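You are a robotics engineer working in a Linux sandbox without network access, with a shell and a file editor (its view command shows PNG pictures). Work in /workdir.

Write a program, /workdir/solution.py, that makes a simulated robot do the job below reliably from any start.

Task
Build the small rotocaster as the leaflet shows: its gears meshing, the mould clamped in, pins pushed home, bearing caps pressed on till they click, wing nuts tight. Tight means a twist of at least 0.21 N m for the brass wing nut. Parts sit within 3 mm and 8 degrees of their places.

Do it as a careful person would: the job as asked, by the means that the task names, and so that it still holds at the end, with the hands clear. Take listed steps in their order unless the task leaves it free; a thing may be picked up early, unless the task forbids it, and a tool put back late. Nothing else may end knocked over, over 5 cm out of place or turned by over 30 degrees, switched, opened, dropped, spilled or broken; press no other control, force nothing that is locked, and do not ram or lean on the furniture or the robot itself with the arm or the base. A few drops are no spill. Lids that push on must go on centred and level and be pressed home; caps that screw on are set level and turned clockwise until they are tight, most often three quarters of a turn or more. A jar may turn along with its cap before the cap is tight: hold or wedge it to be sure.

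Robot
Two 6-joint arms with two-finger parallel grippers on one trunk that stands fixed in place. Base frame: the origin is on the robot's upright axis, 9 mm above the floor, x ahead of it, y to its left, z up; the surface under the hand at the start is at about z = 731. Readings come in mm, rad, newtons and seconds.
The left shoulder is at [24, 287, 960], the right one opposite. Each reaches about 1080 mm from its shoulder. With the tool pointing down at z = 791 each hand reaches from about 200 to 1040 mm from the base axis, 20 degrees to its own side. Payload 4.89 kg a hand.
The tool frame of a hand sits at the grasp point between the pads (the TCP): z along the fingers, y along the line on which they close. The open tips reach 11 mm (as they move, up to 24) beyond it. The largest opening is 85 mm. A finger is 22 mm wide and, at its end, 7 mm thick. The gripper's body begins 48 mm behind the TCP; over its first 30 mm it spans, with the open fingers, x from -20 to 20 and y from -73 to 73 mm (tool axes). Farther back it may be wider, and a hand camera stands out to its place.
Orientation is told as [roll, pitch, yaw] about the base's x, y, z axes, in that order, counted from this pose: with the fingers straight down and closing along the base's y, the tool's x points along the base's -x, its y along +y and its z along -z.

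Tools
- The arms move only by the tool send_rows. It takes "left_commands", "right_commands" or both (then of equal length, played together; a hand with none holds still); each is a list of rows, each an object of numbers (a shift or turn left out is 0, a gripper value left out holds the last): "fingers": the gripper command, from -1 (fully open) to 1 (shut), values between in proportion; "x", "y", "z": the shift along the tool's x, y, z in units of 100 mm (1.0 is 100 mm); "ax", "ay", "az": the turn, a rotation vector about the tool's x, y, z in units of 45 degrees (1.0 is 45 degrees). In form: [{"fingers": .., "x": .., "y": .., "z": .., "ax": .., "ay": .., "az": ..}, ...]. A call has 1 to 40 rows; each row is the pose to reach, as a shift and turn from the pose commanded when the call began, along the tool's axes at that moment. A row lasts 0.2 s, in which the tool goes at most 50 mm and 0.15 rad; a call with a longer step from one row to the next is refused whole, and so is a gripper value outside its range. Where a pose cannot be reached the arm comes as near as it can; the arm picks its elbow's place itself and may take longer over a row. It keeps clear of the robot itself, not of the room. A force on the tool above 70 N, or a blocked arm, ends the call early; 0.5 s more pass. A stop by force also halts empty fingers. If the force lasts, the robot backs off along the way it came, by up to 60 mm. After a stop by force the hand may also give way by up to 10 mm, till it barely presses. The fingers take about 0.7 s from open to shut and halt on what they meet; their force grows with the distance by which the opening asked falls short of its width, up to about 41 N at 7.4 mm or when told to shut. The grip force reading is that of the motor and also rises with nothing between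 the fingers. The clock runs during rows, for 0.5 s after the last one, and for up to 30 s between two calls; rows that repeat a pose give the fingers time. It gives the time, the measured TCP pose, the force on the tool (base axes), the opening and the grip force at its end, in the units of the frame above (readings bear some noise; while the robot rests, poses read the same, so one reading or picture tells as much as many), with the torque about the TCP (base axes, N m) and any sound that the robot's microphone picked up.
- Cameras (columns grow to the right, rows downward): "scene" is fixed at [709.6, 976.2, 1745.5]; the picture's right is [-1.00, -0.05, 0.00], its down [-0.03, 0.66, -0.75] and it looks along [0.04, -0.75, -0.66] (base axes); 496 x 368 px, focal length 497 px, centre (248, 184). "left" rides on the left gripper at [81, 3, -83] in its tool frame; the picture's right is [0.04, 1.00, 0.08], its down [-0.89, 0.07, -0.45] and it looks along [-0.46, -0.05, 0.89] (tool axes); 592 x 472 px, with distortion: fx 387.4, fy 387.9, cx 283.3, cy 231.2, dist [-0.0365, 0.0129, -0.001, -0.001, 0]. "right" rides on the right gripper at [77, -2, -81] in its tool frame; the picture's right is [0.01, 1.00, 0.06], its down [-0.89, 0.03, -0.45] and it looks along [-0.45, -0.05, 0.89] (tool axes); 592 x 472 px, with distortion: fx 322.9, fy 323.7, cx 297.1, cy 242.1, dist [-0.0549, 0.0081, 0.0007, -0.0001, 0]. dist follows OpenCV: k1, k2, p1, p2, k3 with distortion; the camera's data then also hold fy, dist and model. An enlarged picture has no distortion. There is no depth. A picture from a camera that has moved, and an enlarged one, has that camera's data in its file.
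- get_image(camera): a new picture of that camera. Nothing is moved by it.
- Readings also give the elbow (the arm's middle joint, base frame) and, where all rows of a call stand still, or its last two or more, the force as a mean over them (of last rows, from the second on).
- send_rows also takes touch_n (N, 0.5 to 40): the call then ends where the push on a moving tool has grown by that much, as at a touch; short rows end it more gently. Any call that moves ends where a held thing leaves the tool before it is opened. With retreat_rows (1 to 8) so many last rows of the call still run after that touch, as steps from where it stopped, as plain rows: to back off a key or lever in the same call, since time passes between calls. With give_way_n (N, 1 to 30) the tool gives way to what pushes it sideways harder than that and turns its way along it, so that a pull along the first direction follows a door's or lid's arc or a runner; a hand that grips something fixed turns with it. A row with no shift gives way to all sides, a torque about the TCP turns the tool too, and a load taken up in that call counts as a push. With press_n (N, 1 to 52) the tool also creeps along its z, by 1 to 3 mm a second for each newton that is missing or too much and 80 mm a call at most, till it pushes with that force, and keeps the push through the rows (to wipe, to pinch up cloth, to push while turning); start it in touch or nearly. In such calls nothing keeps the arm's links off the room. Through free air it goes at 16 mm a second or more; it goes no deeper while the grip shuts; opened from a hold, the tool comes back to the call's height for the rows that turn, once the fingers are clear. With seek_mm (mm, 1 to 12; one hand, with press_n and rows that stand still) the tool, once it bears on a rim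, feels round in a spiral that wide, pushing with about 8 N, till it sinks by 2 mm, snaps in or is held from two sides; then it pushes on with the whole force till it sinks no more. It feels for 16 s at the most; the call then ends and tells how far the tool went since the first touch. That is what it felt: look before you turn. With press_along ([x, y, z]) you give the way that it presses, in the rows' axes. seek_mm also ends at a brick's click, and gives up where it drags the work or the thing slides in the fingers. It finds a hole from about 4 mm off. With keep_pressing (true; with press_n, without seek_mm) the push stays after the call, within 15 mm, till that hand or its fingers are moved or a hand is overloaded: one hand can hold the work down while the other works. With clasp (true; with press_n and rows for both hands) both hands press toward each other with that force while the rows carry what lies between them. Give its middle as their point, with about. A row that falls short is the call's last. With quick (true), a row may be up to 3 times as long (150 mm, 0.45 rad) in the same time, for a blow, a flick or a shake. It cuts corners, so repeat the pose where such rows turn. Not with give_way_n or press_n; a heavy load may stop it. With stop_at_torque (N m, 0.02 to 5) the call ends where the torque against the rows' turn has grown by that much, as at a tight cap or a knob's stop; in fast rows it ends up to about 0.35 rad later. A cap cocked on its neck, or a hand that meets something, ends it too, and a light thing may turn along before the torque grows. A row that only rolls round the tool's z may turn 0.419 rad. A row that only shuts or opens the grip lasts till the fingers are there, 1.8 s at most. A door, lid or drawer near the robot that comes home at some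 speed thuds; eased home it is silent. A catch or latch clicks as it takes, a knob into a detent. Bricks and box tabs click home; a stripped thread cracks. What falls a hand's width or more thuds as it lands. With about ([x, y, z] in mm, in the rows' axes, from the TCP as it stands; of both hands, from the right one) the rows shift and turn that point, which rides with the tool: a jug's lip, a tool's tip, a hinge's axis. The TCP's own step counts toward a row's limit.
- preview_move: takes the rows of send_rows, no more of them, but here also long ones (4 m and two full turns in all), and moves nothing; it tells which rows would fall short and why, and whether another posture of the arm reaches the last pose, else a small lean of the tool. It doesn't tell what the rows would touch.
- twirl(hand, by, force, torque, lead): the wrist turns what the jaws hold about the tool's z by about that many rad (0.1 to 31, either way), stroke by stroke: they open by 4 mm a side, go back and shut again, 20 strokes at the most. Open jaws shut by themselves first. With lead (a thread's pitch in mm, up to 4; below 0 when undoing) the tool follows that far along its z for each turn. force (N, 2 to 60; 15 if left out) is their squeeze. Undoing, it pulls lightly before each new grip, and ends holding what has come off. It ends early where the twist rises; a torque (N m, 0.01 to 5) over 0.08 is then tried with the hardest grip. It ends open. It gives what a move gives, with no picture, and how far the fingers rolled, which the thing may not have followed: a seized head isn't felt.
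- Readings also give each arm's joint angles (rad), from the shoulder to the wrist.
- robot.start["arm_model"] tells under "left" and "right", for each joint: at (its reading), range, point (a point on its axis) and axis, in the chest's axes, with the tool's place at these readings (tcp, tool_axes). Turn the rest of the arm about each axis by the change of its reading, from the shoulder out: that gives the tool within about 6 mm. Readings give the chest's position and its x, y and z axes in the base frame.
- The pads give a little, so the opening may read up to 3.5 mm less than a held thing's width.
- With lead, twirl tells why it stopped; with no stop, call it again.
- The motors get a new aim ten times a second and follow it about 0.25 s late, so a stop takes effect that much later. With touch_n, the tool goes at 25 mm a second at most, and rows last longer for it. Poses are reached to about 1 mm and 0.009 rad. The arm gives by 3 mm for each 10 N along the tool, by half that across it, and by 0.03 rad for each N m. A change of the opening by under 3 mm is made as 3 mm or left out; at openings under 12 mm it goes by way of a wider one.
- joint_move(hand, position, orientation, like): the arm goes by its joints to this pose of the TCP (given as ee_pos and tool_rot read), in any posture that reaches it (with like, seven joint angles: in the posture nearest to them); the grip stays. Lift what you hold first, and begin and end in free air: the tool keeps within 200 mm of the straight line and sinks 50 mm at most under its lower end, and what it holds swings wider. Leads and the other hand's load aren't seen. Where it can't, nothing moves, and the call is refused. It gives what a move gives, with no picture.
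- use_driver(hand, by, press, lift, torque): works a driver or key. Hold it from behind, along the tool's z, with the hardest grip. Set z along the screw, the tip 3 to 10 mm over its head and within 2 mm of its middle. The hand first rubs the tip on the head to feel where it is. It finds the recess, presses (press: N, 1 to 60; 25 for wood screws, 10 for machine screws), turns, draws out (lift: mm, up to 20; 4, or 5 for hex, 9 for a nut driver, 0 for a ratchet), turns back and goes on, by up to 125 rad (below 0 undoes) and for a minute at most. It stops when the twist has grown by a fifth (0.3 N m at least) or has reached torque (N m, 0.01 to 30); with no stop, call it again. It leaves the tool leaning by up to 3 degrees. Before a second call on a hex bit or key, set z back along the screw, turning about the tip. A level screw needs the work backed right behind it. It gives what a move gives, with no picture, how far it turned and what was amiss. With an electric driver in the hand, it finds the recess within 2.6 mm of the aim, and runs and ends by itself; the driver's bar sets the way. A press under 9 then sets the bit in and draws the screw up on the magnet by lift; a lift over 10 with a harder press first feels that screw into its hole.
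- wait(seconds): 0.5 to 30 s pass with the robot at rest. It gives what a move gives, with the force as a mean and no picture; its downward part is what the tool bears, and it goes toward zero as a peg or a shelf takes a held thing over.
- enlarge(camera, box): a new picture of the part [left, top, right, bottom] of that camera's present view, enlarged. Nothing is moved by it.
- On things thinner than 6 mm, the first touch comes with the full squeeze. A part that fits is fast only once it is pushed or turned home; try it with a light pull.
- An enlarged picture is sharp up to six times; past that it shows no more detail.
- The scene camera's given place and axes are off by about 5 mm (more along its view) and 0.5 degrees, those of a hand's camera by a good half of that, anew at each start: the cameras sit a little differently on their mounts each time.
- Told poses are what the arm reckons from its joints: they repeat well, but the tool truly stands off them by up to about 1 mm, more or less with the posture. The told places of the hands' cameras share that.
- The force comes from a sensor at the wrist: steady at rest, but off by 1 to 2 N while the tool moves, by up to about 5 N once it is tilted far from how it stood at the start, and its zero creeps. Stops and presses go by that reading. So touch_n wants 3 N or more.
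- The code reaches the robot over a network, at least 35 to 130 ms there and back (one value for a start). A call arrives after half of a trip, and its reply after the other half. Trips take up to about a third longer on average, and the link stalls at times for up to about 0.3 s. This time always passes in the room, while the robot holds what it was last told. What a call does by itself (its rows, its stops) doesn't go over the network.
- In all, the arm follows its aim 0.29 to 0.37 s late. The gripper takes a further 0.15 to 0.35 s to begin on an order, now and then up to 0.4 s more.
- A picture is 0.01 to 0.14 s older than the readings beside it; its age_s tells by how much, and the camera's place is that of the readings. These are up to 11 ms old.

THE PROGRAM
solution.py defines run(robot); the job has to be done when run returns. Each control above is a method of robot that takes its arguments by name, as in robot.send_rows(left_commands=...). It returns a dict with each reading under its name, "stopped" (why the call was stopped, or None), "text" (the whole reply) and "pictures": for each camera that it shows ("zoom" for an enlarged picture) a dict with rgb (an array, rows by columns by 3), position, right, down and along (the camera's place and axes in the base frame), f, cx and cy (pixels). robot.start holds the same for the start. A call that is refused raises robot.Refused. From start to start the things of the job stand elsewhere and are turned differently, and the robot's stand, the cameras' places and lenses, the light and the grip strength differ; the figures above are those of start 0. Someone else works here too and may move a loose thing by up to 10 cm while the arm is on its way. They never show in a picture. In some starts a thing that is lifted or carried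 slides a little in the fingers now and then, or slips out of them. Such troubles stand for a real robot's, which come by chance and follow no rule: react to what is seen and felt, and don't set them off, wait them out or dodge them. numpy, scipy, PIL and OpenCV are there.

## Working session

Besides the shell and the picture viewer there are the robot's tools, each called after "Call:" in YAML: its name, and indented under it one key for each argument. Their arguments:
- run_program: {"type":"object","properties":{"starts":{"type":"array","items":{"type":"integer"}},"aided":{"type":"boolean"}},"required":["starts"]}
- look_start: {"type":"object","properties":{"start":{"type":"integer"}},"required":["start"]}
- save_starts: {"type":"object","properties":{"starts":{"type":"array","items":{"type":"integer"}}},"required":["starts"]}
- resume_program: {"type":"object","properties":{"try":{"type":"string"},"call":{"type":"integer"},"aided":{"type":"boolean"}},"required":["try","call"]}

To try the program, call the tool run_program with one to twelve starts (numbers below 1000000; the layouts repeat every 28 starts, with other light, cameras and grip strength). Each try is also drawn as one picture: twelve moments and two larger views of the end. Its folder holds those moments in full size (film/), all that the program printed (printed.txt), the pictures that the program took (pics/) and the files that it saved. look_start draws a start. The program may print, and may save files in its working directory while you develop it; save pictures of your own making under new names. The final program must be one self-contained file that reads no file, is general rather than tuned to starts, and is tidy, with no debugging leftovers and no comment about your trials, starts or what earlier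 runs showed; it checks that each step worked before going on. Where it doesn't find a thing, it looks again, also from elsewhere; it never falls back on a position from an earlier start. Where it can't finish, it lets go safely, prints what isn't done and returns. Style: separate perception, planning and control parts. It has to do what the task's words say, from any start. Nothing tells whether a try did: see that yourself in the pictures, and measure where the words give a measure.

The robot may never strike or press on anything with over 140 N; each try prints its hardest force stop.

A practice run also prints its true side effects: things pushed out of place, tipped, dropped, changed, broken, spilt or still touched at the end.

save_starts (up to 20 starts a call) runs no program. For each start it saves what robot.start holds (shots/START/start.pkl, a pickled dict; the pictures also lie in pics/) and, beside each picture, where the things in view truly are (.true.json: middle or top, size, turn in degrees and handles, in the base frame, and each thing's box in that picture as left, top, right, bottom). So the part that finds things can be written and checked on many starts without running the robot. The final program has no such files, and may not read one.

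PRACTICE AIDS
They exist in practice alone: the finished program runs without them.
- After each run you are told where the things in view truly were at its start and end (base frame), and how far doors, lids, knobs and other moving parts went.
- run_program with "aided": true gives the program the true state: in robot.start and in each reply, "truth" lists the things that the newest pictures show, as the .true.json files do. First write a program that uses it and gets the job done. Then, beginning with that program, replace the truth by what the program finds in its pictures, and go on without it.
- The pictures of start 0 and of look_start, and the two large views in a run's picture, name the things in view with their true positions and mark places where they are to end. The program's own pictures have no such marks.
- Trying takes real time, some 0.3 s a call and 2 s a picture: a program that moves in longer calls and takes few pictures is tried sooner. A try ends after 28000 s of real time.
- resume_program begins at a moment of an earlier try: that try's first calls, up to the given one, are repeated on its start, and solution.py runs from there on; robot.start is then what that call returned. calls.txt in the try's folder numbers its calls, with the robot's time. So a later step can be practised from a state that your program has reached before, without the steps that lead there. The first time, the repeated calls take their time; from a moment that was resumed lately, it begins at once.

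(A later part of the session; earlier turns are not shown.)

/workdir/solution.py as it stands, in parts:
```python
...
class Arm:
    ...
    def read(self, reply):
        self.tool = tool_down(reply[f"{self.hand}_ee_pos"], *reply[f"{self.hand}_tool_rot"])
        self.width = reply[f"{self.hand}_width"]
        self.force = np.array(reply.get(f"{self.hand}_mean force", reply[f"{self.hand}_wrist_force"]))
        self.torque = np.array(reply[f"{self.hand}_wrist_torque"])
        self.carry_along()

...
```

View /workdir/runs/059_start229/film.png

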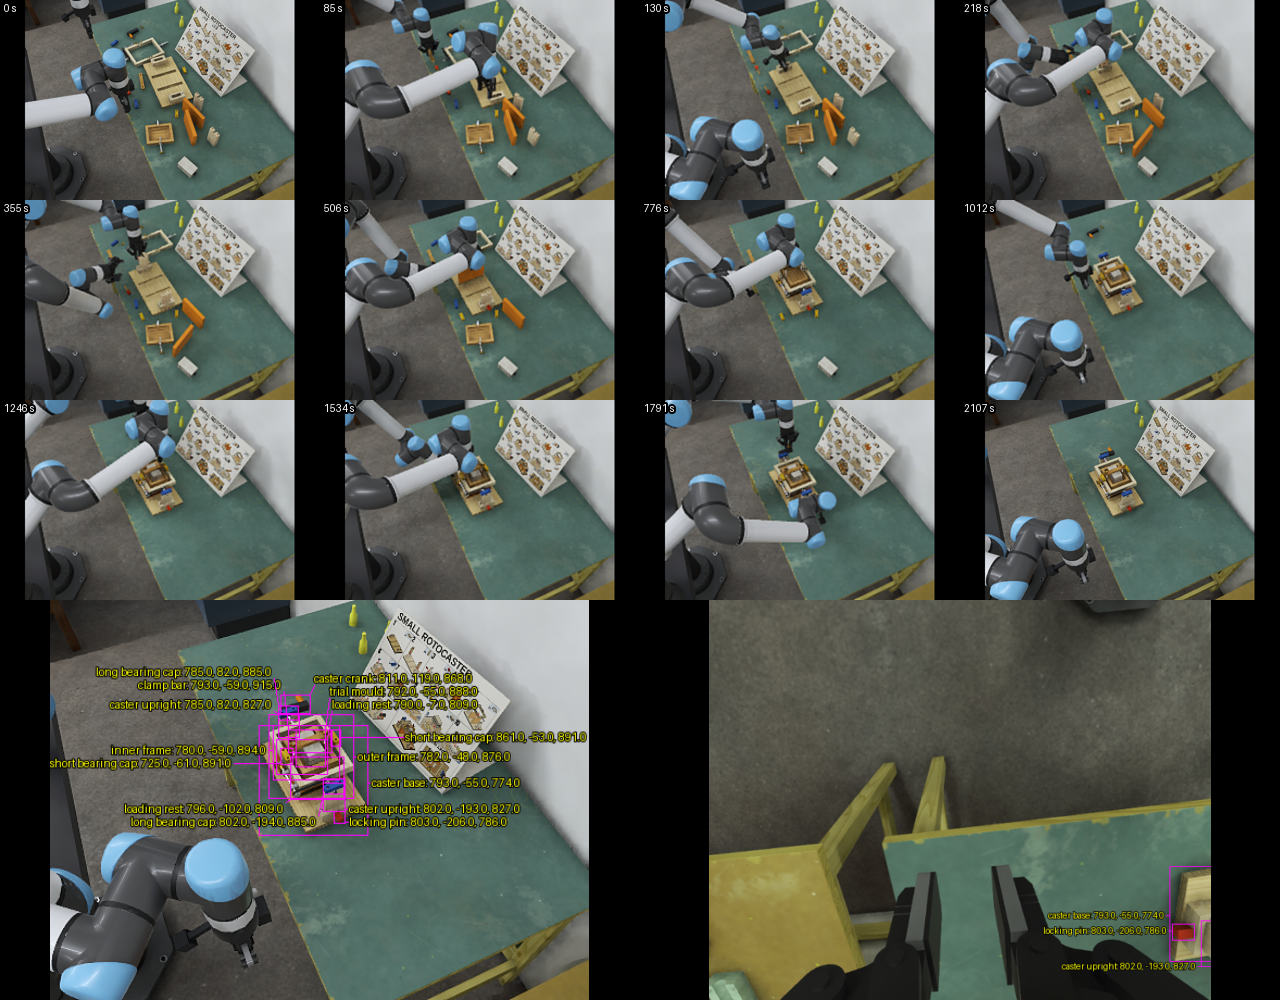

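View /workdir/runs/059_start232/film.png

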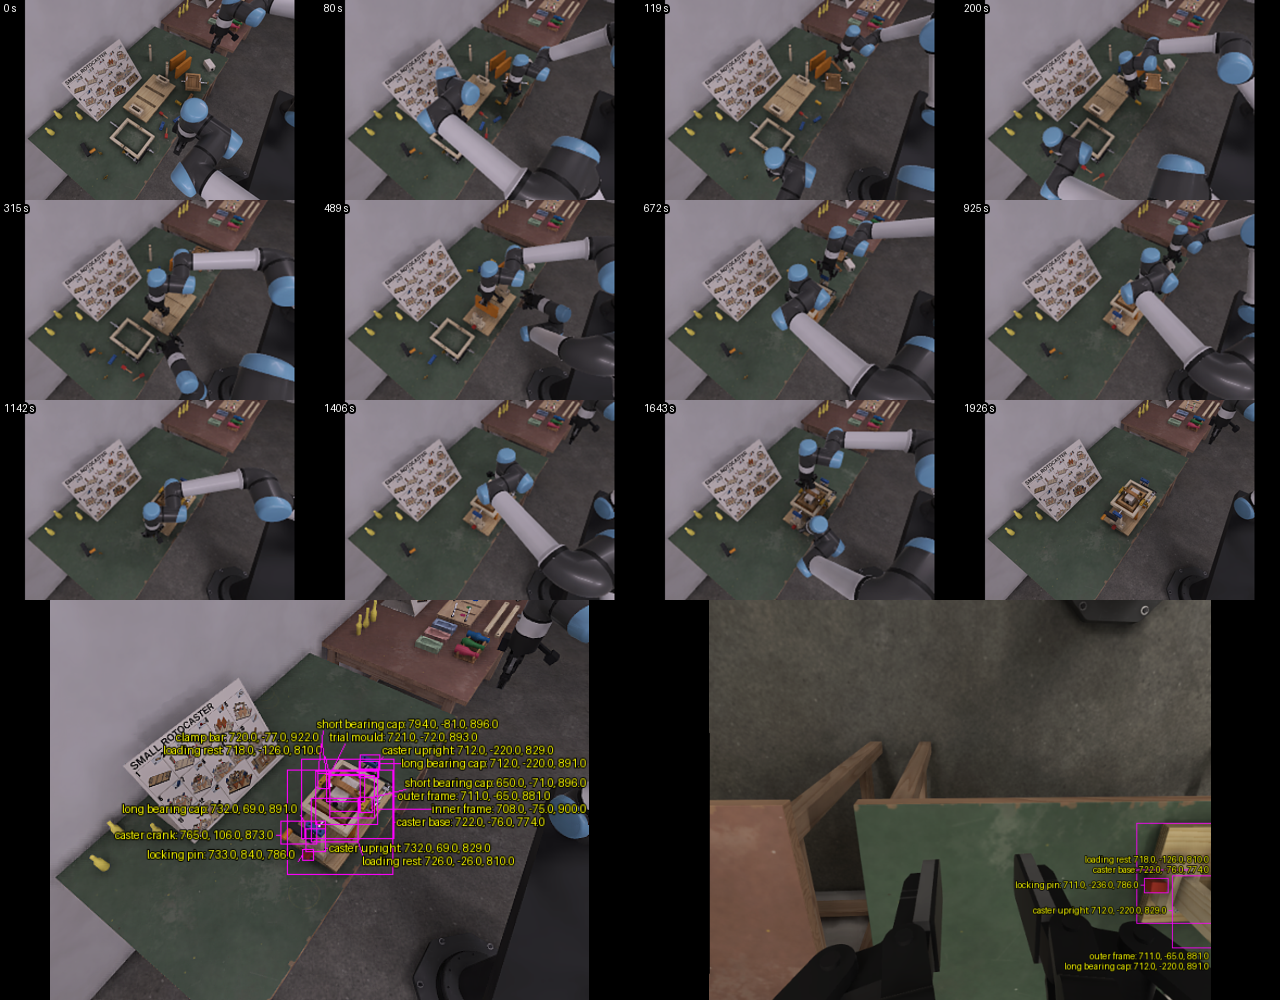

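```bash
cd /workdir; for s in 229 228 226 222; do echo "== $s"; tail -130 runs/059_start$s/calls.txt | awk '{printf "%s", ($4=="enlarge")?"E":"s"} END{print " last",$1}'; done; echo; awk '$2>800 && $2<1100 {printf "%s:%d%s ", $1,$2,($4=="enlarge")?"E":""}' runs/059_start232/calls.txt; echo; cat src/50_*.py | sed -n 1,161p
```

```text
== 229
sssEEEEssEsEsEsEsEsEssssEsssssssssssssssssssEEEEssEsEsEsEsEsEssssEssssssssEEEEssssEssssssssssssEEEEssEsEsEsEsEsssssssEEsEsEsEsEEEs last 1198
== 228
sssssssssssssssssssssssssssssssssssssssssssssssssssssssssssssssEEEEsEssssssEEsEEsssssssssssssssEEEEssEsEsEsEsEsssssssEEsEsEsEsEEEs last 1211
== 226
sssssssssssssssssssssssssssssssssssssssssssssssssssssssEEEEsEssssssEEsssEEsEEsssEEsssssssssssssEEEEssEsEsEsEsEsssssssEEsEsEsEsEEEs last 1052
== 222
sssssssssssssssssssssssssssssssssssssssssssssssssssssssssssssssssssssssssssssEEEEsEssssssEEssssEEssssEEssEEsssssssEEEEssEsEsEsEEEs last 1051

464:800 465:801 466:801E 467:801E 468:805 469:806 470:807 471:809 472:810 473:812 474:813 475:815 476:815E 477:815E 478:816E 479:816E 480:819 481:820E 482:821 483:823 484:824 485:826 486:832 487:839 488:840 489:843 490:844 491:846 492:846E 493:846E 494:846E 495:855 496:859 497:859E 498:860 499:862 500:865 501:867 502:871 503:877 504:877E 505:878E 506:879 507:881 508:882 509:884 510:885 511:885E 512:886E 513:887 514:889 515:889E 516:889E 517:891 518:892 519:894 520:895 521:897 522:897E 523:897E 524:900 525:902 526:903 527:904 528:905 529:907 530:908 531:909E 532:909E 533:909E 534:909E 535:921 536:921E 537:922 538:924 539:927 540:928 541:933 542:938 543:944 544:944E 545:945E 546:948 547:949 548:951 549:951E 550:951E 551:954 552:956 553:956E 554:956E 555:959 556:961 557:962 558:964 559:965 560:967 561:968 562:970 563:970E 564:970E 565:973 566:974 567:976 568:977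 569:979 570:980 571:982 572:984 573:986 574:987 575:988 576:989 577:990 578:992 579:993 580:996 581:996E 582:996E 583:997E 584:997E 585:1003 586:1003E 587:1004 588:1006 589:1008 590:1010 591:1015 592:1027 593:1047 594:1048 595:1053 596:1054 597:1057 598:1059 599:1060 600:1060E 601:1060E 602:1061E 603:1063 604:1063E 605:1064 606:1066 607:1068 608:1070 609:1074 610:1080 611:1080E 612:1080E 613:1082 614:1084 615:1085 616:1087 617:1087E 618:1087E 619:1089 620:1091 621:1091E 622:1091E 623:1095 624:1097 625:1098 
# ======================================================================================================================
# Planning: ways for the arms, and places to look from
# ======================================================================================================================

ROW_SHIFT, ROW_TURN = 45.0, 0.135
MARGIN = 18.0


def glide(model, start, goal):
    """Poses, one to a row, along which the tool's place, its pointing and the last joint all change evenly."""
    ends = np.array([np.r_[tool[:3, 3], tool[:3, 2], model.roll(tool)] for tool in (start, goal)])
    count = int(norm(goal[:3, 3] - start[:3, 3]) / ROW_SHIFT) + 1
    while True:
        poses = [model.tool(state[:3], unit(state[3:6]), state[6]) for state in np.linspace(*ends, count + 1)]
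        widest = max(norm(difference(a, b)[3:]) for a, b in itertools.pairwise(poses))
        if widest < ROW_TURN or count > 150:
            return poses[1:]
        count = int(count * widest / ROW_TURN) + 1


def within_reach(model, tool):
    """The pose, drawn in toward the arm's root as far as it takes to reach it."""
    pointing, roll, inward = tool[:3, 2], model.roll(tool), unit((model.root - tool[:3, 3]) * (1, 1, 0))
    for _ in range(20):
        if model.slack(tool) < 8:
            tool = model.tool(tool[:3, 3] + 12 * inward, pointing, roll)
    return tool


def backed_off(tool, distance):
    return tool @ pose(-distance * Z)


def strain(model, tools):
    """How awkward poses are for an arm: by their lean, the stretch and the roll; endless where out of reach."""
    lean = np.arccos(np.clip(-tools[..., 2, 2], -1, 1))
    return (lean / 0.7) ** 2 + np.maximum(0, 50 - model.slack(tools)) / 45 + (model.roll(tools) / 4.5) ** 2 + np.where(
        model.slack(tools) < 0, np.inf, 0)


class Surroundings:
    """What one arm has to keep clear of. A load gets more room, as it may slide in the fingers."""

    def __init__(self, world, arm):
        self.arm, self.table, self.margin = arm, world.table, MARGIN * (2 if arm.held else 1)
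        self.boxes = Boxes.join([world.obstacles([arm.held]), arm.other.body().grown(20)])

    def gap(self, tool, width=None):
        """The room about the arm and its load at a pose; below zero also where the pose is out of bounds."""
        arm = self.arm
        loads = [arm.held.at(tool @ arm.hold)] if arm.held else []
        if arm.model.slack(tool) < -2 or tool[0, 3] < 330 or not all(self.table.holds(load.centre) for load in loads):
            return -np.inf
        return Boxes.join([arm.body(tool, width), *(load.boxes for load in loads)]).gap(self.boxes, self.margin)

    def way_out(self, width):
        """Poses that lead the arm from where it stands to where it is free, with as little ado as will do."""
        start = self.arm.aim
        ways = [distance * unit(way) for distance in (0, 25, 50, 90)
                for way in (Z, -start[:3, 2], Z - X, Z + X, Z + Y, Z - Y)]
        way = next((way for way in ways if self.gap(shifted(start, way), width) > 0), ways[0])
        return [shifted(start, share * way) for share in np.linspace(0, 1, int(norm(way) / 10) + 1)]

    def route(self, goal, width=None, roundabout=True):
        """Poses, one to a row, that lead the arm to the goal and ease it in there, or None."""
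        model, (*way_out, start) = self.arm.model, self.way_out(width)
        ends = [(tool[:3, 3], self.gap(tool, width)) for tool in (start, goal)]
        if ends[1][1] < 0.5:
            return None

        def is_clear(tool):
            needed = [max(gap, 0) - 1 + 0.12 * max(0, norm(tool[:3, 3] - end) - 40) for end, gap in ends]
            return self.gap(tool, width) >= min(margin, *needed)

        for count, stops in enumerate(itertools.islice(self._detours(start, goal), 150 if roundabout else 11)):
            margin = np.interp(count, (30, 60, 130), (self.margin, MARGIN, 4))
            poses = [tool for a, b in itertools.pairwise([start, *stops, goal]) for tool in glide(model, a, b)]
            if all(map(is_clear, poses)) and all(is_clear(between(a, b, share)) for share in (1 / 3, 2 / 3)
                                                 for a, b in itertools.pairwise([start, *poses])):
                poses = [*way_out, start, *poses]
                return poses[1:-1] + [between(poses[-2], goal, share) for share in (0.55, 0.85, 1)]
        return None

    def _detours(self, start, goal):
        """Yields lists of poses to go by: none, ever higher ones, ones to the arm's own side, then random ones."""
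        model, level = self.arm.model, max(start[2, 3], goal[2, 3])

        def over(outs, rise, spread=0):
            ups = [shifted(tool, np.r_[DICE.normal(0, spread, 2), max(0, level + rise - tool[2, 3])]) for tool in outs]
            stops = [outs[0], *(within_reach(model, tool) for tool in ups), outs[1]]
            return [tool for tool in stops if min(norm(difference(tool, end)) for end in (start, goal)) > 1]

        yield []
        for rise, back in itertools.product((0, 35, 70, 115, 180, 260), (0, 70)):
            yield over([backed_off(tool, back) for tool in (start, goal)], rise)
        for first, last, rise in itertools.product((200, 400, 0), (0, 250), (0, 90, 200)):
            yield over([shifted(start, first * model.side * Y), shifted(goal, last * model.side * Y)], rise)
        while True:
            outs = [shifted(tool, DICE.choice([0, 30, 100]) * DICE.normal((-0.5, model.side, 1), 1))
                    for tool in (start, goal)]
            yield over(outs, DICE.uniform(30, 250), DICE.choice([15, 80]))


def parking_pose(arm, floor):
    return tool_down((470, 560 * arm.model.side, floor + 330))


def edge_information(part, eye, focus, spread, screens):
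    """What the part's edges near a point tell an eye about its shift and turn there, as a 6 x 6 matrix."""
    points, tangents, outward = part.shape.outline(apply(inverse(part.pose), eye))
    points, tangents = apply(part.pose, points + outward), tangents @ part.pose[:3, :3].T
    seen = np.nonzero(norm(points - focus) < norm(points - focus).min() + spread)[0]
    step = len(seen) // 100 + 1
    seen = seen[::step]
    for screen in screens:
        seen = seen[~screen.blocks(eye, points[seen])]
    normals = unit(cross(points[seen] - eye, tangents[seen]))
    slopes = np.c_[normals, cross(points[seen] - focus, normals) / min(part.shape.radius, 60)]
    return step * slopes.T @ slopes


def measuring_worth(world, arm, parts, focus):
    """A measure of how much an eye adds to the arm's own view of the parts about a point."""
    screens, spread = [arm.body(), *world.parts], np.clip(parts[0].shape.radius, 65, 120)
    known = [edge_information(part, arm.eye, focus, spread, screens) / 4 + np.eye(6) for part in parts]
    return lambda eye: np.log(norm(cross(unit(eye - focus), unit(arm.eye - focus))) + 0.01) - sum(
        np.log(np.trace(np.linalg.inv(edge_information(part, eye, focus, spread, screens) + information)))
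        for part, information in zip(parts, known))


def searching_worth(world, focus, spread, eyes):
    """A measure of how much an eye adds to the earlier ones' views of the surroundings of a point."""
    spots = focus + spread * np.array([(x, y, 0) for x in np.linspace(-1, 1, 7) for y in np.linspace(-1, 1, 7)])

    def shown(eye):
        return ~np.any([part.blocks(eye, spots) for part in world.parts], 0)

    weights = 1 / (1 + np.sum([shown(eye) for eye in eyes], 0))
    return lambda eye: np.log(np.sum(weights * shown(eye)) * unit(eye - focus)[2] ** 0.5 + 0.1) + 1.5 * np.log(
        min([norm(cross(unit(eye - focus), unit(other - focus))) for other in eyes] + [0.7]) + 0.01)


def viewing_poses(world, arm, focus, distance, worth):
    """Yields poses from which the arm's camera faces a point, those first that are worth most and soon reached."""
    bearings = [(a * DEG, e * DEG) for a in range(0, 360, 20) for e in (15, 30, 48, 70)]
    outward = np.array([(np.cos(a) * np.cos(e), np.sin(a) * np.cos(e), np.sin(e)) for a, e in bearings])
    spins = np.array([turn(k * np.pi / 6 * Z) @ turn(0.25 * Y) for k in range(12)])
    tools = np.tile(np.eye(4), (len(outward), 2, len(spins), 1, 1))
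    tools[..., :3, :3] = frame_along(-outward)[:, None, None] @ spins
    distances = np.array([distance, distance + 110])[:, None]
    tools[..., :3, 3] = focus + distances[..., None] * outward[:, None, None] - tools[..., :3, :3] @ arm.mount[:3, 3]
    turning = norm(tools[..., :3, 2] - arm.aim[:3, 2]) + np.abs(arm.model.roll(tools) - arm.model.roll(arm.aim))
    effort = (np.maximum(norm(tools[..., :3, 3] - arm.aim[:3, 3]) / ROW_SHIFT, turning / ROW_TURN) / 60
              + (distances - distance) / 400 + arm.dislike(tools) / 3)
    effort[arm.model.slack(tools) < 10] = np.inf
    for k in np.nonzero(np.isfinite(effort).any((1, 2)))[0]:
        effort[k] -= worth(focus + distance * outward[k])
    surroundings = Surroundings(world, arm)
    for k in np.argsort(effort, axis=None)[:np.isfinite(effort).sum()]:
        if surroundings.gap(tools.reshape(-1, 4, 4)[k]) >= MARGIN:
            yield tools.reshape(-1, 4, 4)[k]
```

```bash
cd /workdir && cmp solution.py tmp/solution_059.py && echo same; wc -l solution.py; python3 -c "import ast;ast.parse(open('solution.py').read());print('ok')"; grep -n -i -E "open\(|pickle|imwrite|\.save\(|truth|debug|start [0-9]|trial" solution.py | head -20; ls runs | tail -15
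```

```text
same
3222 solution.py
ok
1186:        trial = Part("base", DICE.normal(base.scale, 0.025), shifted(base.pose, DICE.normal(0, (4, 4, 7))))
1188:            merit, trial = fitted(trial, facing(views, base), [], scale_doubt=0.02)
1189:        quality, base = (merit, trial) if merit > quality else (quality, base)
1369:        trials = varied(shape, frames, turns(steps[..., 3:]), shape.radius * steps[..., :3] / 2)
1370:        scores = support(trials.reshape(-1, 4, 4), 80, shape.radius * spread / 1.5).reshape(count, -1)
1371:        frames, scores = trials[np.arange(count), scores.argmax(1)], scores.max(1)
056_start209
057_start209
058_start209
059_start221
059_start222
059_start223
059_start224
059_start225
059_start226
059_start227
059_start228
059_start229
059_start230
059_start231
059_start232
```

```bash
cd /workdir/runs && for d in 059_start*; do echo "== $d"; sort $d/printed.txt | uniq -c | sort -rn | head -8; done
```

```text
== 059_start221
      2 Once more: the wing nut isn't home.
      1 The rotocaster is built.
      1 Once more: the crank wasn't seen in its seat.
== 059_start222
      2 Once more: the wing nut isn't home.
      1 The rotocaster is built.
      1 Once more: the fingers missed the wing nut.
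== 059_start223
      2 Once more: the wing nut isn't home.
      1 The rotocaster is built.
      1 Once more: the pin isn't where it was.
== 059_start224
      2 Once more: the wing nut isn't home.
      1 The rotocaster is built.
      1 Once more: the short cap isn't where it was.
== 059_start225
      2 Once more: the wing nut isn't home.
      1 The rotocaster is built.
== 059_start226
      2 Once more: the wing nut isn't home.
      1 The rotocaster is built.
      1 Once more: the rest has slipped out of the fingers.
== 059_start227
      1 The rotocaster is built.
      1 Once more: the wing nut isn't where it was.
      1 Once more: the wing nut isn't home.
== 059_start228
      2 Once more: the wing nut isn't home.
      1 The rotocaster is built.
== 059_start229
      2 Once more: the wing nut isn't home.
      2 Once more: the crank wasn't seen in its seat.
      1 The rotocaster is built.
      1 Once more: the crank isn't home.
== 059_start230
      2 Once more: the wing nut isn't home.
      1 The rotocaster is built.
      1 Once more: the wing nut has slipped out of the fingers.
      1 Once more: the clamp bar isn't where it was.
== 059_start231
      1 The rotocaster is built.
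== 059_start232
      6 Once more: there is no clear way for the right arm.
      1 The rotocaster is built.
      1 Once more: the wing nut isn't home.
      1 Once more: the clamp bar's seat can't be watched.
```

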